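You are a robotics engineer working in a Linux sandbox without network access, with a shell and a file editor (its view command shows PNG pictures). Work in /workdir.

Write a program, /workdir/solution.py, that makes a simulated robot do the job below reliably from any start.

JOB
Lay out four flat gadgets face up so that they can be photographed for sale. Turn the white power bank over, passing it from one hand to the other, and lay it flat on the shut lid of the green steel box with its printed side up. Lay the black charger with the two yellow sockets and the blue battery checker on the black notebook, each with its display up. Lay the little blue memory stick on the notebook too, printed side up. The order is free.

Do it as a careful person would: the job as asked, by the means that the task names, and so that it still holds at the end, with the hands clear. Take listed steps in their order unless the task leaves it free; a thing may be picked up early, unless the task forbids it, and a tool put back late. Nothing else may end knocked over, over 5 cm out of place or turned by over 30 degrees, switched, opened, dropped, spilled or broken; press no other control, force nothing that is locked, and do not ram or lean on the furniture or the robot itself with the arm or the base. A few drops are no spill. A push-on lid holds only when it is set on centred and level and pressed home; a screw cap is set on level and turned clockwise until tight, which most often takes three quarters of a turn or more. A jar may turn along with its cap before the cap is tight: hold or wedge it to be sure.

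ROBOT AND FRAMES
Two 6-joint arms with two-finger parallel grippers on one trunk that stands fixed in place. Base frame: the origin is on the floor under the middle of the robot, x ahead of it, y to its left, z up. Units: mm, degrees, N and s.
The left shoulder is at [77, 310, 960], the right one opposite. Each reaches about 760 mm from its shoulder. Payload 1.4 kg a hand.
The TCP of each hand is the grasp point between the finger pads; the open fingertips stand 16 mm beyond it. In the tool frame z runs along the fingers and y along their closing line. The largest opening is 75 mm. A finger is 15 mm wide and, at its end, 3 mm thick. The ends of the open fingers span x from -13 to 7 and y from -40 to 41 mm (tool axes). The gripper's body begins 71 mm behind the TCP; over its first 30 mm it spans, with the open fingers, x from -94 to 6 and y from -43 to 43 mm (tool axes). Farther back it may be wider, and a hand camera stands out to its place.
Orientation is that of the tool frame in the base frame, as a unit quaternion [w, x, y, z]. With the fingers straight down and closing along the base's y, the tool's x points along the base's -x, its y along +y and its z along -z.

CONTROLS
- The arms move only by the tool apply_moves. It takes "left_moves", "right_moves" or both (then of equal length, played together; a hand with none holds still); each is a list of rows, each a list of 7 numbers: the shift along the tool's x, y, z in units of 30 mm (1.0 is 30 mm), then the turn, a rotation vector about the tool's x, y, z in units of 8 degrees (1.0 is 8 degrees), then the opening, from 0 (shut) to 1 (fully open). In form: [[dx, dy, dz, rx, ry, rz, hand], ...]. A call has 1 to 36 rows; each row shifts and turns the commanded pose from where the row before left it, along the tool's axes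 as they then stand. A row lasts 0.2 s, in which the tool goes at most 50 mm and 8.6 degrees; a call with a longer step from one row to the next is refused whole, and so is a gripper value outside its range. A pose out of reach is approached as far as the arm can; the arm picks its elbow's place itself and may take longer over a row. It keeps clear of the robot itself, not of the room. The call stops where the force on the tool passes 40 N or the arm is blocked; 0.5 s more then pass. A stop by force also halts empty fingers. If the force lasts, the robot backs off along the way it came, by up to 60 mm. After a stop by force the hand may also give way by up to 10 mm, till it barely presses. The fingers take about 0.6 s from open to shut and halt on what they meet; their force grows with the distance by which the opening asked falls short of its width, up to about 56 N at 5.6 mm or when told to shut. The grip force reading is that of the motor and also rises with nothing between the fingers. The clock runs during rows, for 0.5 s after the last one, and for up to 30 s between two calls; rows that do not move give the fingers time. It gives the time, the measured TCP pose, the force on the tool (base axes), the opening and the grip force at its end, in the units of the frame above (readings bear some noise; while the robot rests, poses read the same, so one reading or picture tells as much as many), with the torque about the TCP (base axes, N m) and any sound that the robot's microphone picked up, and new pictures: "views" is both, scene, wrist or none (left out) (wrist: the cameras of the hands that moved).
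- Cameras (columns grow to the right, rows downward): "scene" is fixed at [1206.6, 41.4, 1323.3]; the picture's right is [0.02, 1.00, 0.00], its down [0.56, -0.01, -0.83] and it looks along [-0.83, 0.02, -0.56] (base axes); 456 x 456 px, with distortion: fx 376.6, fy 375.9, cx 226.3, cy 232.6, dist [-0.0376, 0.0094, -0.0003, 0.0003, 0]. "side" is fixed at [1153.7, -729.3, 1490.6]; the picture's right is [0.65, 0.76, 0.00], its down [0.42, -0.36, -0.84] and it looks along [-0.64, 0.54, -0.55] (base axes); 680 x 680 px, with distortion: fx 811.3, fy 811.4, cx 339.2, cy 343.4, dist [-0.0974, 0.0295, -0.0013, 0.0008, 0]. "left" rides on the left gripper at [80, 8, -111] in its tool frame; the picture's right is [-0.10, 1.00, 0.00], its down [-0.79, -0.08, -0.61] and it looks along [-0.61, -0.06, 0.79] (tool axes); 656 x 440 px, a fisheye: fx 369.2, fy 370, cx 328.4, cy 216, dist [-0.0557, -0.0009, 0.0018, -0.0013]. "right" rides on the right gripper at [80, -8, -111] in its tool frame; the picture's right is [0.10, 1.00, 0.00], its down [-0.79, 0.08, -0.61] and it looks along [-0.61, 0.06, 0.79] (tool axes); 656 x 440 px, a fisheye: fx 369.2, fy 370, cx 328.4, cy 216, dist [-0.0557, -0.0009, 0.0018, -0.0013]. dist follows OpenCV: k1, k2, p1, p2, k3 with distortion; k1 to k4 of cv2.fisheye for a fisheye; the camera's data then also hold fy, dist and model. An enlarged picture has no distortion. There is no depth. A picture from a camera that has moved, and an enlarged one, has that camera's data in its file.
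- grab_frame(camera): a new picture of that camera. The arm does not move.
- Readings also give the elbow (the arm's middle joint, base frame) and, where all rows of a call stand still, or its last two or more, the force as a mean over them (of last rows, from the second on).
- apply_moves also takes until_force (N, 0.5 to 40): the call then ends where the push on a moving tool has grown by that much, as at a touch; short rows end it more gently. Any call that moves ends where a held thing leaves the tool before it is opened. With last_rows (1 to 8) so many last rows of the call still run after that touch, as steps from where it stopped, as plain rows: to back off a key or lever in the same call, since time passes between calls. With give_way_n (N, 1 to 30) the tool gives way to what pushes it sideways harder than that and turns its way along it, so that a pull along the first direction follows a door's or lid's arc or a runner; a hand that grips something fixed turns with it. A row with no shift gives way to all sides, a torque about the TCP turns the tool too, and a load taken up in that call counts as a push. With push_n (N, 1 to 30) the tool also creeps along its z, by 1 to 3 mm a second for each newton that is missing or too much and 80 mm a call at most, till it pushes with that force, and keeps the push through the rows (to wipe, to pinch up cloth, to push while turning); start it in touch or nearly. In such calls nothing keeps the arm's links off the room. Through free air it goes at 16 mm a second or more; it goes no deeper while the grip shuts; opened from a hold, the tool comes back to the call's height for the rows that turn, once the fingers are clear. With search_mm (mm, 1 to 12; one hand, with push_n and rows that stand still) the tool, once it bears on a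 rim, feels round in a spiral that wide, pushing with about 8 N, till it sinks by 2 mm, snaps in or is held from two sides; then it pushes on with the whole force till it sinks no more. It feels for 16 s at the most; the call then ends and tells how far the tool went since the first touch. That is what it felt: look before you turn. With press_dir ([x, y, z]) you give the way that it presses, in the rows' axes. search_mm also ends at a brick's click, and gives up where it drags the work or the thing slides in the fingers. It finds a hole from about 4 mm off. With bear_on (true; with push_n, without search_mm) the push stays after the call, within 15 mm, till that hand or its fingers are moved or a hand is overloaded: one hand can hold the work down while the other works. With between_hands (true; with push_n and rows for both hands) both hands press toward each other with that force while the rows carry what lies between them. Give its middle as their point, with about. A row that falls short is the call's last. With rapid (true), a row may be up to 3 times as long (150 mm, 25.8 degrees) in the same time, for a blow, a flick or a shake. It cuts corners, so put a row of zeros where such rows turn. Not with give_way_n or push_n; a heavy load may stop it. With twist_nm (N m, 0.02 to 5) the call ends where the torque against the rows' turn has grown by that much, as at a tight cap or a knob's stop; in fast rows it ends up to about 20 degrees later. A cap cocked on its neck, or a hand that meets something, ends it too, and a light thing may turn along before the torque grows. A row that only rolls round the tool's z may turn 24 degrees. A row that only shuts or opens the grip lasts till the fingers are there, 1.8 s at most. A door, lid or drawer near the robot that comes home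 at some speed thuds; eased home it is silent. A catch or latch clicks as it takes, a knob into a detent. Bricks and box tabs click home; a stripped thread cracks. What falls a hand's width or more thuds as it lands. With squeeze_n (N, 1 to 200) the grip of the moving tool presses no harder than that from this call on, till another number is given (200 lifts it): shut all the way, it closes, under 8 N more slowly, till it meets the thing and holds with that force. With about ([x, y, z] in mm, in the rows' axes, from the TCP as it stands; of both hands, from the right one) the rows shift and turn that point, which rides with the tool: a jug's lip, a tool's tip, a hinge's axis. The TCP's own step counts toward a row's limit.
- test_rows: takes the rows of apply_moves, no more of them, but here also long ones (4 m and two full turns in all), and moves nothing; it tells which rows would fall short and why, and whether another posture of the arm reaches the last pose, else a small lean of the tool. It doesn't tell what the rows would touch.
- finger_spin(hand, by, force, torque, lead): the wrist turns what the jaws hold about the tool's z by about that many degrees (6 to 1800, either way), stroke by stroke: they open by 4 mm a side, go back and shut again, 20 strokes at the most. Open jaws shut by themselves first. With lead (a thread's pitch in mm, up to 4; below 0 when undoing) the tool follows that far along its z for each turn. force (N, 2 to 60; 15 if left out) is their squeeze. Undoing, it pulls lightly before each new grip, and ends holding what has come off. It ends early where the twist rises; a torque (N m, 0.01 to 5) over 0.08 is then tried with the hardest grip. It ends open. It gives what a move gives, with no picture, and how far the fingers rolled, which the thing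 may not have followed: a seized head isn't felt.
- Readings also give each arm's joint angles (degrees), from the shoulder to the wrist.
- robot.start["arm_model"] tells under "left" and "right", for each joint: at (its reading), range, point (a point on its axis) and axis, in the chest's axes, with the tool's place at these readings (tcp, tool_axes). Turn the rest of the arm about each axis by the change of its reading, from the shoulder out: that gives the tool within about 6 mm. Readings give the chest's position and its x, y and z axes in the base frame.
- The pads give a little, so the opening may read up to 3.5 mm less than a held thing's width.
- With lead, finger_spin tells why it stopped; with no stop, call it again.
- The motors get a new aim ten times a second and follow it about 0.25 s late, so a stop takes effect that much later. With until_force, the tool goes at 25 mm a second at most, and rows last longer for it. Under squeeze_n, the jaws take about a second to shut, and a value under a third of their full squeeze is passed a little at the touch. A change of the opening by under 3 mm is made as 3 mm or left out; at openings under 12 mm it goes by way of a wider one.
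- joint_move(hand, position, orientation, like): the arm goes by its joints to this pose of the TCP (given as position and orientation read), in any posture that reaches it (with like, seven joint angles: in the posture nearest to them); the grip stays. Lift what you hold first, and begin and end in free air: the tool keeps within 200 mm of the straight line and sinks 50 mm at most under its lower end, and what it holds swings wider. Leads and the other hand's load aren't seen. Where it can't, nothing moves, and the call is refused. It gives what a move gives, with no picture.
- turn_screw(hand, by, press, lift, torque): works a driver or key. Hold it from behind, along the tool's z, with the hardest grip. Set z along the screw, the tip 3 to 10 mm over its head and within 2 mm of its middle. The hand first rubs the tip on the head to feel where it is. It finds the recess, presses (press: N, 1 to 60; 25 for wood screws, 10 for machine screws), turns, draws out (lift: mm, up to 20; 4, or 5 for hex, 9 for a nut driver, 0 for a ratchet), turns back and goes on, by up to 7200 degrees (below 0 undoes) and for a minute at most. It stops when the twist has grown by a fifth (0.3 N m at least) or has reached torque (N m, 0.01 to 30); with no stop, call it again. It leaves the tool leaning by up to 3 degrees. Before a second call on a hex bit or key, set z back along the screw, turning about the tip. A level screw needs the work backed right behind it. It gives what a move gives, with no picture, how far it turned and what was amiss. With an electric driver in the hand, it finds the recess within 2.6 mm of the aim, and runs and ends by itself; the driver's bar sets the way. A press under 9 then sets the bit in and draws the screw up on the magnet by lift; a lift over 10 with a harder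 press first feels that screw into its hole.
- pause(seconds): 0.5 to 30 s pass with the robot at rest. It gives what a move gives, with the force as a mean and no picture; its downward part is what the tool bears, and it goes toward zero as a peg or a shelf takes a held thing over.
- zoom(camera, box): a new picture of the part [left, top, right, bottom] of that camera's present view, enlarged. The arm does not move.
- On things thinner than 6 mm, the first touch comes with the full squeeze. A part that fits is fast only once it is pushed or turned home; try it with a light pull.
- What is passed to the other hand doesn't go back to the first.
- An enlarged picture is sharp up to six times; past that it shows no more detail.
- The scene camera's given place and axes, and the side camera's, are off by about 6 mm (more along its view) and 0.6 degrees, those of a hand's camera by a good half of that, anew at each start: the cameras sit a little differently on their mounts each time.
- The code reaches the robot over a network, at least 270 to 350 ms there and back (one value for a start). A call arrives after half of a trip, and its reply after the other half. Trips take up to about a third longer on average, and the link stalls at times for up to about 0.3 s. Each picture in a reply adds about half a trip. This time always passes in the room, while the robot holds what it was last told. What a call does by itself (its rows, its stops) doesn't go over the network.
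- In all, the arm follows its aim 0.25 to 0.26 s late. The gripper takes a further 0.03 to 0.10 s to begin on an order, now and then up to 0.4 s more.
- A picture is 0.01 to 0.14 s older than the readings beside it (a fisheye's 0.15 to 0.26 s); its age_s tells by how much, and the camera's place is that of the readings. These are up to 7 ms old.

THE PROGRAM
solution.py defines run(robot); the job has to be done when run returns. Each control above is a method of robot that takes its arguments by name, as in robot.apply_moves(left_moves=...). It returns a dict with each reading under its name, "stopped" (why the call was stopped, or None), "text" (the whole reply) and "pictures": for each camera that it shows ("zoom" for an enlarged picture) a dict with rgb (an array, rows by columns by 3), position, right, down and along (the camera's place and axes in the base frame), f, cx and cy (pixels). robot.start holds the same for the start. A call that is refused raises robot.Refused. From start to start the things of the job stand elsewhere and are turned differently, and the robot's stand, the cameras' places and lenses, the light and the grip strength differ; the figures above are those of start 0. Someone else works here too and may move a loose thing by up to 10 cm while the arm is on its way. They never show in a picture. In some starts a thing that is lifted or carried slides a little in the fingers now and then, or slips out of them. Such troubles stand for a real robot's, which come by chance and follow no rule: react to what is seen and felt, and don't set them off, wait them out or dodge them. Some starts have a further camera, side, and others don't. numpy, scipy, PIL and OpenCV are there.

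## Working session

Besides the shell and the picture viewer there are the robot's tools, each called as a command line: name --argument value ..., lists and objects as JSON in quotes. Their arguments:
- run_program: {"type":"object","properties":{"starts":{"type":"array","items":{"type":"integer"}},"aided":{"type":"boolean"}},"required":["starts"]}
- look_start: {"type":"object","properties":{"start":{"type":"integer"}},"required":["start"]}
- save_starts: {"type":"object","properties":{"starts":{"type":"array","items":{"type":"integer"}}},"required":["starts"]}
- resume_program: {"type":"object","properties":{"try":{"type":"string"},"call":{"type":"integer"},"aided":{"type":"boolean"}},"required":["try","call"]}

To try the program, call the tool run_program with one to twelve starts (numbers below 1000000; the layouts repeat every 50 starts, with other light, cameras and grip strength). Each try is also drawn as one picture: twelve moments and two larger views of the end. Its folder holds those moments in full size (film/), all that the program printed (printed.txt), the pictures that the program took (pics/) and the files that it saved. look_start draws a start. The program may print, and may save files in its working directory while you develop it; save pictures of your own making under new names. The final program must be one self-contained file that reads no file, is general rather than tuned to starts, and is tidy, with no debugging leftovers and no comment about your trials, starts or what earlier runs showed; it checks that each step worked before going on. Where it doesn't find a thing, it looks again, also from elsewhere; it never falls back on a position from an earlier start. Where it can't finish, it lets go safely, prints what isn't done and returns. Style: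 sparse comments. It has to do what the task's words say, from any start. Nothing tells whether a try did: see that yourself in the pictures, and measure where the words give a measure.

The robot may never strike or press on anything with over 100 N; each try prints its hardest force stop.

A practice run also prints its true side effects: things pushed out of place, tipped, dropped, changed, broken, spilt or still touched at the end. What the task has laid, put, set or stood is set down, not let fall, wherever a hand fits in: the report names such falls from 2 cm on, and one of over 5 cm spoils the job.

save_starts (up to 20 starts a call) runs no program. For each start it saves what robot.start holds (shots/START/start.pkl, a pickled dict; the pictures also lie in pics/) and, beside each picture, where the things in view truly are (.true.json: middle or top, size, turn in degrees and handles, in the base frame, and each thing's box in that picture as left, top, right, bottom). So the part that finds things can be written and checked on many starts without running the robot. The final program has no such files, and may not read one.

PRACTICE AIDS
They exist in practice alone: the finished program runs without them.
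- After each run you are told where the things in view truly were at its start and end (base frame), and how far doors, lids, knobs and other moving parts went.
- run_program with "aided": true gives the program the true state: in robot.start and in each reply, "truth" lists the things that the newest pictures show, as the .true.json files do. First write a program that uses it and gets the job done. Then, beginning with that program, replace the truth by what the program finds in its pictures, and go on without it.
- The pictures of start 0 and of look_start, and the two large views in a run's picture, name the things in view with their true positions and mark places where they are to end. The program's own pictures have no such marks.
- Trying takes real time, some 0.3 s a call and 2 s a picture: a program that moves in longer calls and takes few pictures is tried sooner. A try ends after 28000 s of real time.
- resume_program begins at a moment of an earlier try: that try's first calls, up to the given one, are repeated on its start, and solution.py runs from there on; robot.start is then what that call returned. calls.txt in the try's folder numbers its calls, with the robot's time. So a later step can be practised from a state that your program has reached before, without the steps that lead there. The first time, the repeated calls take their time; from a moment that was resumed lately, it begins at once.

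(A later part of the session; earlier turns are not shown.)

```bash
cd /workdir && cat src/c_things.py src/d_world.py
```

```text
# ---------------------------------------------------------------- finding things

@dataclass(frozen=True, eq=False)
class Kind:
    name: str
    size: tuple         # of the body: length, width, height
    corner: float       # radius of the upright edges
    bevel: float        # radius of the level edges
    weight: float       # N
    tone: str           # the colour by which it stands out
    marks: tuple = ()   # light patches on its face: x from, x to, y from, y to


CHARGER = Kind("charger", (102, 58, 33), 7, 3, 2.4, "dark",
               ((-30, 25, -18, 22), (34.5, 44.5, 6, 22), (-42, -37, -10, 16), (33.5, 45.5, -23, -19.5),
                (33.5, 45.5, -1.5, 2), (-29, 25, -23.3, -20.3)))
CHECKER = Kind("checker", (84, 50, 18), 5, 2, 0.9, "blue", ((-33.5, 33.5, -9.5, 17), (-27, 27, -20.7, -16.5)))
STICK = Kind("memory stick", (46, 18, 9), 3, 2, 0.1, "blue", ((-14, 5, -2.5, 2.5),))
BANK = Kind("power bank", (140, 68, 16), 8, 3, 2.5, "white")
NOTEBOOK = Kind("notebook", (210, 148, 13), 4, 0, 3, "plain", ((41, 52, -30, 26),))
BOX = Kind("box", (234, 158, 73), 8, 1, 15, "green")
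GADGETS, SUPPORTS = (CHARGER, CHECKER, STICK), (NOTEBOOK, BOX)
LEAST_FIT = {CHARGER: 0.72, CHECKER: 0.72, STICK: 0.6, BANK: 0.66, NOTEBOOK: 0.68, BOX: 0.66}
# The line of print: its box, the step to the bare face beside it, and whether it is lighter (1) or darker (-1).
PRINTS = {BANK: ((-39.7, -37.7, -15, 15), (4.5, 0), -1), STICK: ((-13, 4, -1.5, 1.5), (0, 4.5), 1)}
LEAST_PRINT = {BANK: 0.035, STICK: 0.1}
PROUD = {CHARGER: (1, 1, 3, 3), CHECKER: (0, 0, 2, 0), STICK: (0, 12, 0, 0), NOTEBOOK: (0, 0, 0, 7)}


def bounds_of(kind):
    """Low and high corner of a thing in its own axes, with plug, sockets or spiral."""
    back, front, right, left = PROUD.get(kind, (0, 0, 0, 0))
    half = np.array(kind.size) / 2
    return -half - [back, right, 0], half + [front, left, 0]


def corners_of(kind, T, margin=0.0):
    low, high = bounds_of(kind)
    return place(T, grid(*zip(low - margin, high + margin)))


class View:
    """A picture redrawn on a level plane as seen from above, with a map for each tone."""

    def __init__(self, picture, camera, low, high, cell, height=TABLE, neutral=None):
        self.eye, self.low, self.cell, self.height = camera[:3, 3], np.asarray(low, float), cell, height
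        X, Y = np.meshgrid(*(np.arange(a, b, cell) for a, b in zip(low, high)), indexing="ij")
        uv, seen = on_plane(picture, camera, X, Y, height)
        self.seen = seen.astype(np.float32)
        self.rgb = cv2.remap(picture["rgb"], uv, None, cv2.INTER_CUBIC, borderMode=cv2.BORDER_REPLICATE)
        log = np.log(self.rgb.astype(np.float32) + 10)
        self.gray = log.mean(2)
        light = cv2.morphologyEx(blur(self.gray, 0.4 / cell), cv2.MORPH_CLOSE, disc(4 / cell))
        lines = cv2.morphologyEx(light - blur(self.gray, 0.4 / cell), cv2.MORPH_CLOSE, disc(6 / cell))
        lines = cv2.morphologyEx(lines, cv2.MORPH_OPEN, disc(5 / cell))
        if neutral is None:
            neutral = np.median(log[seen & (lines >= np.percentile(lines[seen], 70))], 0) if seen.any() else np.zeros(3)
        self.neutral = neutral
        red, green, blue = np.moveaxis(blur(log, 0.6 / cell) - neutral, 2, 0)
        rough = max(0.08, np.percentile(lines[seen], 75)) if seen.any() else 1
        smooth = 1 - ramp(lines / rough, 0.2, 0.5)
        shade = light - neutral.mean()
        hue = dict(blue=ramp(blue - red, 0.35, 0.7), green=ramp(green - blue, 0.12, 0.3))
        plain = smooth * (1 - np.maximum(hue["blue"], hue["green"]))
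        self.tones = dict(hue, white=plain * ramp(shade, 0.05, 0.35),
                          dark=np.maximum(plain * ramp(-shade, -0.5, -0.1), ramp(-shade, 0.2, 0.7) * (1 - hue["blue"])),
                          plain=plain * (1 - 0.5 * ramp(shade, -0.1, 0.3)))
        if cell == 1:
            mat = mat_response(self.gray, self.seen, self.low)[1]
            self.tones["mat"] = cv2.resize(mat, self.gray.shape[::-1])
        self.edges = dict(blue=(blue - red).astype(np.float32), green=2 * (green - blue).astype(np.float32),
                          white=self.gray, dark=-light, plain=0.5 * smooth - 0.5 * light, any=log)

    def pixels(self, points):
        ray = points - self.eye
        spot = self.eye[:2] + ray[..., :2] * ((self.height - self.eye[2]) / np.minimum(ray[..., 2:], -1))
        return ((spot - self.low) / self.cell)[..., ::-1]

    def shadow(self, solids):
        mask = np.zeros(self.seen.shape, np.uint8)
        for points in solids:
            cv2.fillConvexPoly(mask, cv2.convexHull(np.clip(self.pixels(points), -2e4, 2e4).astype(np.int32)), 1)
        return mask


def outline(kind, T, eye, spacing):
    """Points on the straight runs of a body's silhouette, and their outward directions."""
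    half = np.array(kind.size) / 2
    points, normals = [], []
    for axis, side in itertools.product((0, 1), (-1, 1)):
        n = max(2, round((kind.size[1 - axis] - 2 * kind.corner) / spacing))
        along = ((np.arange(n) + 0.5) / n * 2 - 1) * (half[1 - axis] - kind.corner)
        normal = side * np.eye(3)[axis]
        points.append(along[:, None] * np.eye(3)[1 - axis] + normal * (half[axis] - kind.bevel))
        normals.append(np.tile(normal, (n, 1)))
    points, normals = np.concatenate(points), np.concatenate(normals)
    ray = place(inv(T), eye[None]) - points
    out, up = (ray * normals).sum(-1, keepdims=True), ray[..., 2:]
    graze = (normals * up - UP * out) / np.hypot(out, up)
    level = 1 if kind is NOTEBOOK else np.sign(graze[..., 2:])
    points = points + kind.bevel * graze + UP * level * (half[2] - kind.bevel)
    return place(T, points), normals @ np.swapaxes(T[..., :3, :3], -1, -2)


def marked(kind, x, y):
    return sum((ramp(np.minimum(x - x0, x1 - x), -1, 1) * ramp(np.minimum(y - y0, y1 - y), -1, 1)
                for x0, x1, y0, y1 in kind.marks), 0 * x)


def mean_at(view, seen, image, points, doubt=0.0):
    pixels = view.pixels(points)
    weight = sample(seen, pixels)
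    return ((sample(image, pixels) * weight).mean(-1) + 0.15 * doubt) / (weight.mean(-1) + 0.15)


def fill(view, seen, kind, T):
    x, y = grid(*(np.linspace(-1, 1, n) * (s / 2 - kind.bevel - 1.5) for s, n in zip(kind.size, (9, 5)))).T
    face = stack(x, y, kind.size[2] / 2)[marked(kind, x, y) < 0.5]
    return mean_at(view, seen, view.tones[kind.tone], place(T, face))


def match(view, seen, kind, T):
    """How well the tone fills the body and ends at its outline, from 0 to 1, for many poses."""
    tone, gap = view.tones[kind.tone], 1.5 + kind.size[1] / 40
    rim, out = outline(kind, T, view.eye, kind.size[1] / 5)
    inner = mean_at(view, seen, tone, np.concatenate([rim - gap * out, rim - 1.6 * gap * out], -2))
    outer = mean_at(view, seen, tone, np.concatenate([rim + gap * out, rim + 2.5 * gap * out], -2), 0.3)
    return (0.65 * inner + 0.35 * fill(view, seen, kind, T) - outer + 0.04) / 0.87


def face_match(view, seen, kind, T, gap=1.0):
    """How much of the rims of its markings the top face shows, from 0 to 1, for many poses."""
    points, normals = [], []
    for x0, x1, y0, y1 in kind.marks:
        ring = np.array([[x0, y0, 0], [x1, y0, 0], [x1, y1, 0], [x0, y1, 0], [x0, y0, 0]])
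        for a, b in zip(ring, ring[1:]):
            length = np.linalg.norm(b - a)
            n = max(1, round(length / 3.5))
            points.append(a + (b - a) * (np.arange(n)[:, None] + 0.5) / n + UP * kind.size[2] / 2)
            normals.append(np.tile(np.cross(b - a, UP) / length, (n, 1)))
    points, normals = np.concatenate(points), np.concatenate(normals)
    inner, outer = (view.pixels(place(T, points + side * gap * normals)) for side in (-1, 1))
    gray, weight = blur(view.gray, 0.6 * gap / view.cell), sample(seen, inner)
    contrast = sample(gray, inner) - sample(gray, outer)
    contrast = contrast / (np.abs(contrast) + 0.08)
    return 1.3 * (contrast * weight).sum(-1) / np.maximum(weight.sum(-1), 0.6 * len(points))


def rim_match(view, kind, T):
    """How much of the outline shows as an edge of any colour, for many poses; the ends count as much as the sides."""
    rim, out = outline(kind, T, view.eye, 6)
    inner, outer = (view.pixels(rim + side * 2.5 * out) for side in (-1, 1))
    colours, weight = blur(view.edges["any"], 1 / view.cell), sample(view.seen, inner) * sample(view.seen, outer)
    contrast = np.abs(sample(colours, inner) - sample(colours, outer)).max(-1)
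    ends = np.abs((out * T[..., None, :3, 0]).sum(-1))
    return (weight * (1 + ends) * contrast / (contrast + 0.15)).sum(-1) / ((weight * (1 + ends)).sum(-1) + 10)


def end_match(view, kind, T):
    """How sharply the end that faces the eye stands out, from 0 to 1, for many poses."""
    x, y, z = np.array(kind.size) / 2
    near = np.sign(place(inv(T), view.eye[None])[..., :1])
    rise, run = np.linspace(kind.bevel + 2 - z, z - kind.bevel - 2, 5), np.linspace(kind.corner - y, y - kind.corner, 6)
    back, foot = x - 0.8 * kind.corner, 0.4 * kind.bevel
    rim = np.concatenate([stack(back, -y, rise), stack(back, y, rise), stack(x - foot, run, foot - z)])
    out = np.repeat([[0, -1, 0], [0, 1, 0], [0.5, 0, -0.8]], [5, 5, 6], 0)
    image, score = blur(view.edges[kind.tone], 0.8 / view.cell), 0
    for gap in (1, 2.5):
        inner, outer = (view.pixels(place(T, (rim + side * gap * out) * stack(near[..., 0], 1, 1))) for side in (-1, 1))
        contrast = (sample(image, inner) - sample(image, outer)) * sample(view.seen, inner) * sample(view.seen, outer)
        score = score + 0.65 * (contrast / (np.abs(contrast) + 0.3)).mean(-1)
    return score


def print_strength(view, kind, T):
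    """How strongly a line of print stands out from the top face, toward either end."""
    (x0, x1, y0, y1), (dx, dy), sign = PRINTS[kind]
    x, y = grid(np.linspace(x0, x1, 13), np.linspace(y0, y1, 13)).T
    poses = T @ flat(0, 0, 0, np.array([0, 180]))[:, None] @ frame(p=spread(1.5, 0.125)[:, None] * [dx, dy, 0])
    line, *flanks = (sign * sample(view.gray, view.pixels(place(poses, stack(x + k * dx, y + k * dy, kind.size[2] / 2))))
                     .mean(-1) for k in (0, -1, 1))
    return float((line - np.maximum(*flanks)).max())


def snap(view, seen, kind, T, edges, sigma=(8, 8, 0, 0, 0, 6), reaches=(4, 2.5, 1.5, 1.5)):
    """Draws a pose onto the edges in the view; sigma (mm, degrees) is its freedom in its own axes."""
    run = np.linspace(-0.5, 0.5, 13) * min(16, kind.size[1] / 2)
    start, free = T, np.array(sigma) > 0
    prior = np.diag(1 / np.array(sigma, float)[free] ** 2)
    for reach in reaches:
        rim, out = outline(kind, T, view.eye, np.ptp(run))
        offsets = spread(reach + 1, 0.25)
        strips = rim[:, None, None] + offsets[:, None, None] * out[:, None, None] + \
            run[:, None] * np.cross(T[:3, 2], out)[:, None, None]
        pixels = view.pixels(strips)
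        shown = sample(seen, pixels).min(1)
        share = shown / (shown.sum(1, keepdims=True) + 1e-6)
        profile = np.einsum("nor...,nr->no...", sample(view.edges[edges], pixels), share)
        fall = profile[:, :-8] - profile[:, 8:]
        fall = np.abs(fall).max(-1) if edges == "any" else np.maximum(fall, 0)
        offsets = offsets[4:-4]
        peak = (fall * (1 - 0.3 * (offsets / reach) ** 2)).argmax(1)
        top = fall[np.arange(len(peak)), peak]
        near = np.maximum(fall - 0.7 * top[:, None], 0) * (np.abs(offsets - offsets[peak, None]) < 1.3)
        error = near @ offsets / (near.sum(1) + 1e-9)
        weight = ramp(top, 0.04, 0.25) * shown.mean(1)
        # An edge is seen to move only across the plane that it spans with the eye.
        across = np.cross(np.cross(T[:3, 2], out), rim - view.eye)
        across = across / (across * out).sum(1, keepdims=True) @ T[:3, :3]
        A = np.c_[across, np.radians(np.cross(place(inv(T), rim), across))][:, free]
        back = inv(T) @ start
        step = np.zeros(6)
        step[free] = robust_solve(A, error, weight / 0.6 ** 2, 0.4 * reach, prior,
                                  prior @ np.r_[back[:3, 3], turn_vector(back[:3, :3])][free])
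        T = T @ frame(turn(step[3:]), step[:3])
    support = (weight * (np.abs(error - A @ step[free]) < 1)).sum()
    return T, support / max(shown.mean(1).sum(), 0.4 * len(rim))


def around(T, reach, step, swing, swing_step):
    x, y, yaw = grid(spread(reach, step), spread(reach, step), spread(swing, swing_step)).T
    return T @ flat(x, y, 0, yaw)


def best_of(poses, score):
    scores = np.concatenate([score(part) for part in np.array_split(poses, len(poses) // 2000 + 1)])
    return poses[scores.argmax()], float(scores.max())


def settle(view, seen, kind, T, reach, swing):
    """The best pose near T, and how well it fits."""
    if kind in (CHARGER, CHECKER):
        for step, swing_step, gap in ((1.5, 3, 1.5), (0.5, 1, 1), (0.25, 0.4, 1)):
            T, score = best_of(around(T, reach, step, swing, swing_step), lambda P: face_match(view, seen, kind, P, gap))
            reach, swing = 1.1 * step, 1.1 * swing_step
        return T, score * min(1.0, 0.4 + float(fill(view, seen, kind, T)))
    step, swing_step = 1 + kind.size[1] / 30, 450 / (kind.size[0] + 40)
    for _ in range(2):
        T, _ = best_of(around(T, reach, step, swing, swing_step), lambda P: match(view, seen, kind, P))
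        reach, step, swing, swing_step = step, step / 2, swing_step, swing_step / 3
    T, _ = snap(view, seen, kind, T, kind.tone)
    if kind.marks:
        T, _ = best_of(T @ flat(0, 0, 0, np.array([0, 180])), lambda P: face_match(view, seen, kind, P, 1.5))
    return T, float(match(view, seen, kind, T))


def tone_seeds(view, seen, kind, z):
    x, y = grid(*(np.arange(a, b, max(4, kind.size[1] / 7)) for a, b in zip(WORK_LOW, WORK_HIGH))).T
    size = int(kind.size[1] / view.cell)
    filled = sample(cv2.blur(view.tones[kind.tone] * seen, (size, size)), view.pixels(stack(x, y, z)))
    keep = np.argsort(-filled)[:max(1, min(1500, np.count_nonzero(filled > 0.3)))]
    poses = flat(x[keep, None], y[keep, None], z, np.arange(0, 180, 12.0)).reshape(-1, 4, 4)
    return poses, np.concatenate([match(view, seen, kind, P) for P in np.array_split(poses, len(poses) // 2000 + 1)])


def face_seeds(view, seen, kind, z):
    X, Y = np.meshgrid(*(np.arange(a, b, 2.0) for a, b in zip(WORK_LOW, WORK_HIGH)), indexing="ij")
    pixels = view.pixels(stack(X, Y, z + kind.size[2] / 2))
    slopes = np.gradient(sample(blur(view.gray, 1.5 / view.cell), pixels))
    weight = sample(seen, pixels) / (np.hypot(*slopes) + 0.04)
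    best, yaws = np.zeros(X.shape, np.float32), np.zeros(X.shape)
    U, V = np.meshgrid(spread(54, 2), spread(54, 2), indexing="ij")
    for yaw in range(0, 360, 6):
        kernels = np.gradient(marked(kind, *np.moveaxis(stack(U, V) @ about(2, yaw)[:2, :2], 2, 0)))
        score = sum(cv2.filter2D(s * weight, -1, k) for s, k in zip(slopes, kernels)) / np.hypot(*kernels).sum()
        yaws[score > best] = yaw
        best = np.maximum(best, score)
< truncated lines 270-332 >
...TILTS, (0, 180)).T
    return grasp_on(kind, along, tilt, azimuth), (np.abs(tilt) / 32) ** 3 + (along / 22) ** 2


def release_width(kind):
    return min(75, np.ptp(bounds_of(kind), axis=0)[1] + 8)


def over(tool):
    """Where the hand's camera has a good view of what lies under the tool."""
    return shifted(tool, (38 + 50 * (1 + tool[..., 2, 2:3])) * UP - 22 * tool[..., :3, 2])


def shortfall(value, wanted, scale, least):
    """A cost that sets in below the wanted value and grows without bound toward the least."""
    left = np.clip((value - least) / (wanted - least), 1e-3, 1)
    return np.where(value < least, np.inf, (np.maximum(wanted - value, 0) / scale) ** 2 / np.sqrt(left))


def reach_cost(arm, tools):
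    return shortfall(np.minimum(arm.room(tools), arm.room(shifted(tools, 30 * UP))), 9, 4.5, 1)


class World:
    """Where the things lie, and what else stands on the table."""

    def __init__(self):
        self.poses, self.clutter, self.edge = {}, [], WORK_LOW[0]
        self.shunned = []   # poses of a hand at which a step has failed

    def top_of(self, kind):
        return self.poses[kind][2, 3] + kind.size[2] / 2

    def solids(self, skip=()):
        for kind, T in self.poses.items():
            if kind not in skip:
                yield (T, *bounds_of(kind))
                if kind is BOX:
                    yield from ((T, *fitting) for fitting in BOX_FITTINGS)

    def silhouettes(self, margin, skip=()):
        return [place(T, grid(*zip(low - margin, high + margin))) for T, low, high in self.solids(skip)]

    def inset(self, kind, T, support):
        """How far inside the support's edges a thing lies; below 0 it overhangs."""
        points = np.abs(corners_of(kind, inv(self.poses[support]) @ T)[..., :2])
        return (np.array(support.size[:2]) / 2 - points).min((-1, -2))

    def lies_on(self, kind, support, inset=0.0):
        if kind not in self.poses or support not in self.poses:
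            return False
        T = self.poses[kind]
        return abs(T[2, 3] - kind.size[2] / 2 - self.top_of(support)) < 5 and self.inset(kind, T, support) >= inset

    def under(self, kind, T):
        """The notebook or the box, if a thing at T has its middle over it."""
        return [s for s in SUPPORTS if s in self.poses and kind not in SUPPORTS
                and np.all(np.abs((inv(self.poses[s]) @ T)[..., :2, 3]) < np.array(s.size[:2]) / 2)]

    def map_clutter(self, view):
        """Whatever hides the mat and is no known thing may stand up to 45 mm high."""
        mat = view.tones["mat"] > 0.4
        rows = (mat * view.seen).sum(1) / (view.seen.sum(1) + 100)
        self.edge = view.low[0] + np.argmax(np.cumsum(0.5 * np.percentile(rows, 70) - rows)[:350]) + 4
        known, seen = view.shadow(self.silhouettes(7)), cv2.erode(view.seen, disc(16))
        X, Y = np.meshgrid(*(np.arange(a, b, 3.0) for a, b in zip(WORK_LOW, WORK_HIGH)), indexing="ij")
        pixels = view.pixels(stack(X, Y, TABLE))
        blocked = (X > self.edge + 8) & (sample(known, pixels) == 0) & (sample(seen, pixels) > 0.5)
        self.clutter = []
        for height in (2, 20, 42):
            blocked &= sample(mat.astype(np.uint8), view.pixels(stack(X, Y, TABLE + 0.9 * height))) == 0
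            solid = cv2.morphologyEx(blocked.astype(np.uint8), cv2.MORPH_OPEN, disc(2))
            gaps = cv2.distanceTransform(1 - solid, cv2.DIST_L2, 5) - cv2.distanceTransform(solid, cv2.DIST_L2, 5)
            self.clutter.append((TABLE + height + 3, 500 - 3 * np.minimum(gaps, 100)))

    def clearances(self, frames, balls, skip=()):
        """Least gaps from balls that ride on the frames to known solids and to clutter."""
        points, radii = place(frames, balls[:, :3]).astype(np.float32), balls[:, 3]
        known = np.where(radii > 12, points[..., 2] - TABLE, 500)
        for T, low, high in [*self.solids(skip), *SHELF]:
            beyond = np.abs((points - T[:3, 3]) @ T[:3, :3] - (low + high) / 2) - (high - low) / 2
            known = np.minimum(known, np.linalg.norm(np.maximum(beyond, 0), axis=-1) + np.minimum(beyond.max(-1), 0))
        loose = np.full(known.shape, 500.0)
        for top, nearness in self.clutter:
            aside, above = 500 - sample(nearness, ((points[..., :2] - WORK_LOW) / 3)[..., ::-1]), points[..., 2] - top
            loose = np.minimum(loose, np.hypot(np.maximum(aside, 0), np.maximum(above, 0))
                               + np.minimum(np.maximum(aside, above), 0))
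        return (known - radii).min(-1), (loose - radii).min(-1)

    def crowding(self, frames, balls, skip=()):
        known, loose = self.clearances(frames, balls, skip)
        return shortfall(known, 12, 5.5, 1.5) + shortfall(loose, 8, 8, -14)

    def shun_cost(self, tools):
        return sum(4 * np.exp(-(distance(tools, T) / 30) ** 2 - ((tools - T)[..., :3, :3] ** 2).sum((-1, -2)) / 0.15)
                   for T in self.shunned)

    def visit_cost(self, arm, tools, width, skip):
        """Cost of bringing the open hand down to each of the poses."""
        cost = reach_cost(arm, tools) + np.where(arm.room(over(tools)) < 0, np.inf, 0) + self.shun_cost(tools)
        good = np.isfinite(cost)
        if good.any():
            balls = hand_balls(width)
            cost[good] += np.maximum(self.crowding(tools[good], balls, skip), self.crowding(over(tools[good]), balls, skip))
        return cost

    def pick_cost(self, arm, kind, T, grasps, ignore=()):
        return self.visit_cost(arm, T @ grasps, GRIPS[kind][0], (kind, *self.under(kind, T), *ignore))

    def spot_cost(self, kind, poses):
        """Cost of a thing lying at each of the poses on the table."""
        inside = corners_of(kind, poses)[..., 0].min(-1) - self.edge
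        balls = body_balls(kind) + [0, 0, 1, 0]
        known, loose = self.clearances(poses, balls, (kind,))
        return shortfall(inside, 15, 10, 0) + shortfall(np.minimum(known, loose), 22, 10, 9)


@dataclass
class Carry:
    cost: float
    kind: Kind
    arm: "Arm"
    grasp: np.ndarray
    target: np.ndarray
    support: Kind = None


def slots_of(world, kind):
    """Poses square to the notebook, in its axes, and the cost of their nearness to its edges."""
    x, y, yaw = grid(spread(96, 6), spread(66, 6), (0, 90, 180, 270)).T
    local = flat(x, y, (NOTEBOOK.size[2] + kind.size[2]) / 2, yaw)
    cost = shortfall(world.inset(kind, world.poses[NOTEBOOK] @ local, NOTEBOOK), 17, 8, -1)
    return local[np.isfinite(cost)], cost[np.isfinite(cost)]


def spacing_cost(earlier, first, later, second):
    """Cost of each pair of slots, by the room that the later thing and the fingers beside it are left."""
    a, b = corners_of(earlier, first)[:, None, :, :2], corners_of(later, second)[None, :, :, :2]
    gaps = np.maximum(a.min(2) - b.max(2), b.min(2) - a.max(2))
    sideways = np.abs(second[:, :2, 1]) > 0.5
    finger = 10 + (earlier.size[2] - GRIPS[later][1]) / 4.5
    return shortfall((gaps - np.where(sideways, finger, 7)).max(-1), 10, 7, -5).astype(np.float32)


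def plan_gadget(world, arms, remaining):
    """The next carry toward the best layout of the remaining gadgets, or None."""
    notebook, options = world.poses[NOTEBOOK], {}
    laid = [k for k in GADGETS if k in world.poses and k not in remaining]
    for kind in remaining:
        slots, cost = slots_of(world, kind)
        for other in laid:
            cost = cost + spacing_cost(other, (inv(notebook) @ world.poses[other])[None], kind, slots)[0]
        slots, cost = slots[np.isfinite(cost)], cost[np.isfinite(cost)]
        if len(slots) == 0:
            continue
        grasps, own = grasps_of(kind)
        placing = np.array([reach_cost(arm, (notebook @ slots)[:, None] @ grasps) + own + cost[:, None] for arm in arms])
        hoped = np.array([world.pick_cost(arm, kind, world.poses[kind], grasps, remaining) for arm in arms])
        total = (placing + np.minimum(hoped, RELAY_COST + 1)[:, None]).min((0, 2))
        keep = np.argsort(total)[:600]
        options[kind] = slots[keep], placing[:, keep], total[keep].astype(np.float32)
    plans = []
    for kind, (slots, placing, _) in options.items():
        others = sorted((k for k in options if k is not kind), key=lambda k: k.size[2])
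        after = [options[k][2] + spacing_cost(kind, slots, k, options[k][0]) for k in others]
        if len(others) == 2:
            pairs = spacing_cost(others[0], options[others[0]][0], others[1], options[others[1]][0])
            rest = np.array([(pairs[np.isfinite(a)] + b + a[np.isfinite(a), None]).min(initial=NO_ROOM) for a, b in zip(*after)])
        else:
            rest = after[0].min(1, initial=NO_ROOM) if others else np.zeros(len(slots))
        plans += carries_to(world, arms, kind, notebook @ slots, placing + rest[:, None])
    return min(plans, key=lambda plan: plan.cost, default=None)


def carries_to(world, arms, kind, targets, placing):
    """Carries to targets on the notebook, straight or by way of the table; placing is by arm, target and grasp."""
    grasps, _ = grasps_of(kind)
    picking = np.array([world.pick_cost(arm, kind, world.poses[kind], grasps) for arm in arms])
    plans, skip = [], (kind, NOTEBOOK)
    for straight in (True, False):
        total = placing + (picking[:, None] if straight else RELAY_COST)
        order = np.argsort(total, axis=None)[:600]
        hands, slots, grips = np.unravel_index(order, total.shape)
        tools, gaps = targets[slots] @ grasps[grips], world.clearances(targets[slots], body_balls(kind), skip)[0]
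        cost = total.ravel()[order] + shortfall(gaps, 4, 4, 1) + world.shun_cost(tools) \
            + world.crowding(tools, hand_balls(release_width(kind)), skip)
        i = cost.argmin()
        if np.isfinite(cost[i]) and not (plans and plans[0].cost < cost[i] + 0.5):
            plan = Carry(cost[i], kind, arms[hands[i]], grasps[grips[i]], targets[slots[i]], NOTEBOOK)
            plans.append(plan if straight else plan_relay(world, arms, plan, picking))
    return [plan for plan in plans if plan]


def free_spots(world, arm, kind, grasp, *near):
    """The best spots on the table for a thing that the arm holds or is to take by the grasp, and their costs."""
    x, y, azimuth = grid(np.arange(270, 560, 15), np.arange(-420, 160, 15), spread(80, 20)).T
    spots = flat(x, y, TABLE + kind.size[2] / 2, azimuth - yaw_of(grasp) + 180)
    spots = spots[np.isfinite(reach_cost(arm, spots @ grasp))]
    cost = world.spot_cost(kind, spots) + sum(distance(spots, T) for T in near) / 400
    spots, cost = spots[np.isfinite(cost)], cost[np.isfinite(cost)]
    cost += 2 * world.visit_cost(arm, spots @ grasp, GRIPS[kind][0], (kind,))
    keep = np.argsort(cost)[:min(60, np.isfinite(cost).sum())]
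    return spots[keep], cost[keep]


def plan_relay(world, arms, final, picking):
    """A carry to a free spot on the table from where the final carry can start."""
    kind = final.kind
    if not np.isfinite(picking).any():
        return None
    spots, cost = free_spots(world, final.arm, kind, final.grasp, world.poses[kind], final.target)
    grasps, own = grasps_of(kind)
    total = np.array([world.visit_cost(arm, spots[:, None] @ grasps, GRIPS[kind][0], (kind,)) + own + pick + cost[:, None]
                      for arm, pick in zip(arms, picking)])
    if not np.isfinite(total).any():
        return None
    hand, spot, grip = np.unravel_index(total.argmin(), total.shape)
    return Carry(final.cost + total.min(), kind, arms[hand], grasps[grip], spots[spot])


def plan_slide(world, arms, kind, pick_cost):
    """Arm, pose of two fingertips on a thing's top, and the shift to where pick_cost is low; or None."""
    T, balls = world.poses[kind], body_balls(kind) + [0, 0, 1, 0]
    shifts = grid(spread(150, 10), spread(150, 10), (0,))
    shifts = shifts[np.linalg.norm(shifts, axis=1) > 15]
    cost = world.spot_cost(kind, shifted(T, shifts)) + np.linalg.norm(shifts, axis=1) / 50
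    shifts, cost = shifts[np.isfinite(cost)], cost[np.isfinite(cost)]
    if len(shifts) == 0:
        return None
    parts = np.linspace(0, 1, 9)[:, None, None]
    gaps = np.minimum(*world.clearances(shifted(T, parts * shifts), balls, (kind,)))
    cost += pick_cost(shifted(T, shifts)) + shortfall((gaps[1:] - np.minimum(gaps[0], 8) + 1).min(0), 2, 2, -3)
    keep = np.argsort(cost)[:12]
    azimuth, tilt = grid(spread(105, 15), (-10, 0, 10, 20, 27, 34, 40)).T
    ahead = 15 * np.sin(np.radians(tilt))[:, None] * about(2, azimuth)[:, :, 0]
    presses = tool_frame(T[:3, 3] - ahead + UP * (kind.size[2] / 2 + tip_drop(tilt))[:, None], azimuth, tilt)
    tools = shifted(presses, parts[::4, ..., None] * shifts[keep, None])
    total = np.array([world.visit_cost(arm, tools, press_width(kind), (kind,)).max(0) for arm in arms])
    total += cost[keep, None] + (np.abs(tilt) / 32) ** 3
    if not np.isfinite(total).any():
        return None
    hand, shift, press = np.unravel_index(total.argmin(), total.shape)
    return arms[hand], presses[press], shifts[keep[shift]]


def press_width(kind):
    return 0.5 * kind.size[1]


TURNED = frame(about(0, 180))


def plan_pass(world, kind, giver, giving, taker, taking):
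    """Pose of a thing on its long edge, low over the table, where both hands can hold it."""
    x, y, z, yaw, pitch, roll = grid(np.arange(320, 521, 40), np.arange(-100, 61, 40), np.arange(830, 1001, 20),
                                     spread(15, 15), spread(30, 15), (80, 90, 100)).T
    poses = frame(about(2, yaw) @ about(1, pitch) @ about(0, roll), stack(x, y, z))
    cost = (z - TABLE) / 40 + np.abs(x - world.edge - 110) / 60 + (yaw / 30) ** 2 + (pitch / 30) ** 2 + ((roll - 90) / 20) ** 2
    for (arm, grasp), back in itertools.product(((giver, giving), (taker, taking)), (0, 80)):
        cost += shortfall(arm.room(poses @ grasp @ frame(p=-back * UP)), 14, 5, 4)
    keep = np.argsort(cost)[:1500]
    poses, cost = poses[keep], cost[keep]
    for grasp, back in itertools.product((giving, taking), (0, 80)):
        tools = poses @ grasp @ frame(p=-back * UP)
        cost += shortfall(np.minimum(*world.clearances(tools, hand_balls(75), (kind,))), 35, 10, 15)
    return poses[cost.argmin()] if np.isfinite(cost.min()) else None


def plan_look(world, arms, spot):
    """An arm, and a pose from which its camera has a spot on the table in view."""
    back, tilt = grid((50, 100, 150, 200), (-15, 0, 15, 30)).T
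    options = []
    for arm in arms:
        azimuth = np.degrees(np.arctan2(*(spot - arm_root(arm.hand)[:2])[::-1]))
        tools = tool_frame(np.r_[spot, TABLE + 150] - back[:, None] * about(2, azimuth)[:, 0], azimuth, tilt)
        cost = reach_cost(arm, tools) + world.crowding(tools, hand_balls(75)) + ((back - 50 - 3 * tilt) / 50) ** 2
        cost += back / 100 + np.linalg.norm(spot - arm_root(arm.hand)[:2]) / 500
        options.append((cost.min(), arm, tools[cost.argmin()]))
    cost, arm, tool = min(options, key=lambda option: option[0])
    return (arm, tool) if np.isfinite(cost) else None
```

```bash
cd /workdir && cat src/e_arm.py
```

```text
# ---------------------------------------------------------------- arms

FRICTION = np.array([0.18, 0.15, 0.08, 0.23, 0.29, 0.24])   # degrees, with the arm drawn in
FRICTION_GROWTH = 1.25                                      # degrees more for each metre of lever
FLEX = np.array([0, 2.0, 0, 3.5, 0, 0])                     # unread degrees for each metre of lever
STIFFNESS = np.array([1.4, 1.4, 1.4, 0.2, 0.22, 0.22])      # N m a degree
# An arm's errors: of its six joints, of the tool's turn, and of its place among the things.
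ERROR_MEAN = np.r_[0, -0.95, 0.5, -0.95, np.zeros(8)]
ERROR_SPREAD = np.array([1, 0.4, 0.4, 2.2, 1.8, 1.8, 0.5, 0.6, 0.5, 12, 8, 1.5])
OPEN = 75.0


class Setback(Exception):
    """A step that didn't work; the job looks again and goes on from what it sees."""


@dataclass
class Load:
    kind: Kind
    grasp: np.ndarray   # the tool in the thing's axes


class Link:
    """The robot, with its latest readings."""

    def __init__(self, robot):
        self.robot, self.reply = robot, robot.start

    def play(self, **moves):
        try:
            self.reply = self.robot.apply_moves(**moves)
        except self.robot.Refused as refusal:
            return str(refusal)
        return self.reply["stopped"]

    def grab(self, camera):
        return self.robot.grab_frame(camera=camera)["pictures"][camera]

    def zoom(self, boxes):
        return stitch([self.robot.zoom(camera="scene", box=box)["pictures"]["zoom"] for box in boxes])


class Arm:
    """Moves a hand to true poses: it learns the joints' errors from its camera and allows for friction and sag."""

    def __init__(self, link, hand):
        self.link, self.hand = link, hand
        self.command, self.grip = read_pose(link.reply, hand), 1.0
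        self.drag, self.bias = np.zeros(6), np.zeros(6)
        self.errors, self.spread, self.looks = ERROR_MEAN, np.diag(ERROR_SPREAD), []
        self.anchor, self.residue = np.eye(4), np.zeros(6)
        self.shots, self.mount = [], camera_mount(hand)
        self.load, self.weight = None, 0.0
        self.rest = tool_frame([225, 300 * SIDE[hand], 975], 0, 8)

    @property
    def width(self):
        return self.link.reply[self.hand + "_grip_width"]

    @property
    def joints(self):
        return joints_of(self.hand, read_pose(self.link.reply, self.hand))

    @property
    def pose(self):
        return self.true_pose(self.joints)

    def modelled(self, q, errors):
        joints, tool, offset = np.split(errors, [6, 9], -1)
        return shifted(tool_of(self.hand, q + joints + FLEX * levers(q)) @ frame(turn(tool)), offset)

    def modelled_joints(self, T):
        joints, tool, offset = np.split(self.errors, [6, 9])
        q = joints_of(self.hand, shifted(T, -offset) @ frame(turn(-tool))) - joints
        return q - FLEX * levers(q)

    def doubt(self, q):
        """How far the tool may be shifted and turned from where the model has it."""
        return np.linalg.norm(twist(self.modelled(q, self.errors), self.modelled(q, self.errors + self.spread)), axis=0)

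    def room(self, T):
        return joint_room(self.modelled_joints(T))

    def local(self, T):
        """What the last look added to the model, fading with the distance from it."""
        return self.residue * np.exp(-(distance(T, self.anchor) / 120) ** 2)[..., None]

    def true_pose(self, q):
        T = self.modelled(q, self.errors)
        return twisted(T, self.local(T))

    def joints_for(self, T):
        return self.modelled_joints(twisted(T, -self.local(T)))

    def learn(self, q, tool, registered):
        """Takes in a seen pose of the tool; its x and y count only where a known thing gave them."""
        self.looks.append((q, tool, np.array([registered / 1.5] * 2 + [1] + [5] * 3)))
        joints, tools, weights = map(np.array, zip(*self.looks))

        def misfit(errors):
            seen = twist(self.modelled(joints, errors), tools) * weights
            return np.r_[seen.ravel(), (errors - ERROR_MEAN) / ERROR_SPREAD]

        fit = least_squares(misfit, self.errors, loss="soft_l1", f_scale=2, max_nfev=20)
        self.errors, self.spread = fit.x, np.linalg.cholesky(np.linalg.inv(fit.jac.T @ fit.jac)).T
        self.anchor = self.modelled(q, self.errors)
        self.residue = twist(self.anchor, tool) * (weights[-1] > 0)

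    def snapshot(self):
        """A picture with the hand masked out, the joints that it was taken at, and its camera's likely pose."""
        picture = self.link.grab(self.hand)
        if self.load is None and self.width > OPEN - 2 and len(self.shots) < 5:
            self.shots.append((picture, self.width))
            mount, self.mount = self.mount, fit_mount(self.hand, self.shots)
            self.looks = [(q, tool @ mount @ inv(self.mount), weights) for q, tool, weights in self.looks]
        q = joints_of(self.hand, camera_of(picture) @ inv(camera_mount(self.hand)))
        held = self.load and corners_of(self.load.kind, inv(self.load.grasp), 3)
        return mask_hand(picture, self.mount, self.width, held), q, self.true_pose(q) @ self.mount

    def look(self):
        """A picture, its joints, its camera's pose, and whether the mat gave that pose its turn and height."""
        picture, q, camera = self.snapshot()
        level = level_camera(picture, camera)
        if level is None or np.any(np.abs(twist(camera, level)) > 3 * self.doubt(q) + [1, 1, 5, 1, 1, 1]):
            return picture, q, camera, False
        return picture, q, level, True

    def calibrate(self):
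        picture, q, camera, levelled = self.look()
        if levelled:
            self.learn(q, camera @ inv(self.mount), False)
        return picture, camera

    def aim_for(self, q):
        """The joints' aims that bring them to q, against their friction and the weight of the load."""
        aim = q + self.drag * (FRICTION + FRICTION_GROWTH * np.abs(levers(q)))
        if self.weight:
            heights = (tool_of(self.hand, q + np.eye(7, 6)) @ inv(self.load.grasp))[:, 2, 3]
            aim += self.weight * np.degrees(heights[:6] - heights[6]) / 1000 / STIFFNESS
        return aim

    def send(self, rows):
        for i in range(0, len(rows), 36):
            stopped = self.link.play(**{self.hand + "_moves": rows[i:i + 36]})
            if stopped:
                self.command, self.bias = read_pose(self.link.reply, self.hand), np.zeros(6)
                raise Setback(f"the {self.hand} arm was stopped: {stopped}")

    def follow(self, path, speed):
        """Plays a densely sampled path of poses, easing in and out, at up to speed mm a row."""
        steps = np.linalg.norm(twist(path[:-1], path[1:]).reshape(-1, 2, 3), axis=2)
        length = np.r_[0, np.cumsum((steps / [speed, min(6.5, speed / 3)]).max(1) + 1e-6)]
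        pace = np.minimum(1, np.arange(1, np.ceil(length[-1]) + 3) / 3)
        marks = np.r_[0, np.cumsum(np.minimum(pace, pace[::-1]))]
        q = stack(*(np.interp(marks / marks[-1] * length[-1], length, joint) for joint in self.joints_for(path).T))
        aims, offset = [], joints_of(self.hand, self.command) - self.aim_for(q[0])
        for before, now, share in zip(q, q[1:], np.linspace(1, 0, len(q))[1:]):
            self.drag = np.clip(self.drag + (now - before) / 0.15, -1, 1)
            aims.append(self.aim_for(now) + share * offset)
        poses = np.concatenate([self.command[None], tool_of(self.hand, np.array(aims))])
        self.command = poses[-1]
        self.send(rows_between(poses, self.grip))

    def line(self, T, speed=12, start=None):
        start = self.pose if start is None else twisted(start, self.bias)
        self.follow(between(start, twisted(T, self.bias), np.linspace(0, 1, 12)), speed)

    def error(self, T):
        """What is missing to T, in its axes."""
        return (twist(self.pose, T).reshape(2, 3) @ T[:3, :3]).ravel()

    def trim(self, T, tolerance, tries=4):
        """Small steps in free air until the tool is at T."""
        limit = np.array([4, 4, 4, 1, 1, 1])
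        for _ in range(tries):
            if np.all(np.abs(self.error(T)) < tolerance):
                break
            self.bias = np.clip(self.bias + np.clip(0.6 * twist(self.pose, T), -limit, limit), -3 * limit, 3 * limit)
            self.line(T)

    def go(self, T, tolerance, speed=12, tries=4):
        self.line(T, speed)
        self.trim(T, tolerance, tries)

    def set_width(self, width):
        self.grip = float(np.clip(width / OPEN, 0, 1))
        self.send([[0, 0, 0, 0, 0, 0, self.grip]] * 3)

    def take(self, kind, grasp):
        self.load, self.weight = Load(kind, grasp), kind.weight

    def release(self, width):
        self.load, self.weight = None, 0.0
        self.set_width(width)

    def holds(self, kind):
        return kind.size[1] - 5 < self.width < np.ptp(bounds_of(kind), axis=0)[1] + 3.5

    def check_load(self):
        if not self.holds(self.load.kind):
            raise Setback(f"the {self.load.kind.name} slipped out")

    def raised(self, T, height):
        """T lifted toward a height, as far as the arm reaches."""
        poses = shifted(T, np.linspace(0, max(0, height - T[2, 3]), 20)[:, None] * UP)
        room = self.room(poses)
        return poses[np.cumprod(room >= min(1, room[0])).sum() - 1]

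    def travel(self, world, T, width=None):
        """Goes to T over whatever lies between, no higher than needed."""
        balls, skip = hand_balls(OPEN), ()
        if self.load:
            balls, skip = np.r_[balls, body_balls(self.load.kind, inv(self.load.grasp))], (self.load.kind,)
        start, s, best = self.pose, np.linspace(0, 1, 30)[:, None], None
        for height, straight in itertools.product(np.arange(740, 1041, 12), (True, False)):
            a, b = self.raised(start, height), self.raised(T, height)
            across = self.true_pose(self.joints_for(a) * (1 - s) + self.joints_for(b) * s)
            if straight:
                across[:, :3, 3] = a[:3, 3] * (1 - s) + b[:3, 3] * s
            path = np.concatenate([between(start, a, s[::6, 0]), across, between(b, T, s[::6, 0]), T[None]])
            q = self.joints_for(path)
            room = joint_room(q)
            if room.min() < min(1, room[0], room[-1]) - 1 or np.abs(np.diff(q, axis=0)).max() > 25:
                continue
            gaps = np.minimum(*world.clearances(across, balls, skip))
            spare = (gaps - np.minimum(18, np.minimum(gaps[0] + 150 * s[:, 0], gaps[-1] + 150 * s[::-1, 0]))).min()
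            spare = min(spare, gaps.min() - 8)
            if best is None or spare > best[0] + 1:
                best = spare, path
            if spare > -0.5:
                break
        if best is None or best[0] < -12:
            raise Setback(f"the {self.hand} hand has no clear way")
        self.bias, self.grip = np.zeros(6), self.grip if width is None else width / OPEN
        self.follow(best[1], 22 if self.load else 36)

    def descend(self, T):
        """Lowers the open hand to T; tells whether it got there."""
        self.line(T, 5)
        short = self.pose[2, 3] - T[2, 3]
        if short > 1.2:
            self.line(shifted(T, -min(short, 6) * UP), 4, T)
        return self.pose[2, 3] - T[2, 3] < 4

    def touch_down(self, T, lag):
        """Lowers the tool to T and on until it is held up by so many millimetres; gives the aim that it is left at."""
        aim, start, self.weight = shifted(T, -lag * UP), None, 0.0
        for _ in range(5):
            self.line(aim, 4, start)
            held = self.pose[2, 3] - aim[2, 3]
            if held > 0.7 * lag:
                return aim
            start, aim = aim, shifted(aim, -np.clip(lag - held, 3, 8) * UP)
        raise Setback("nothing was felt under the hand")
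```

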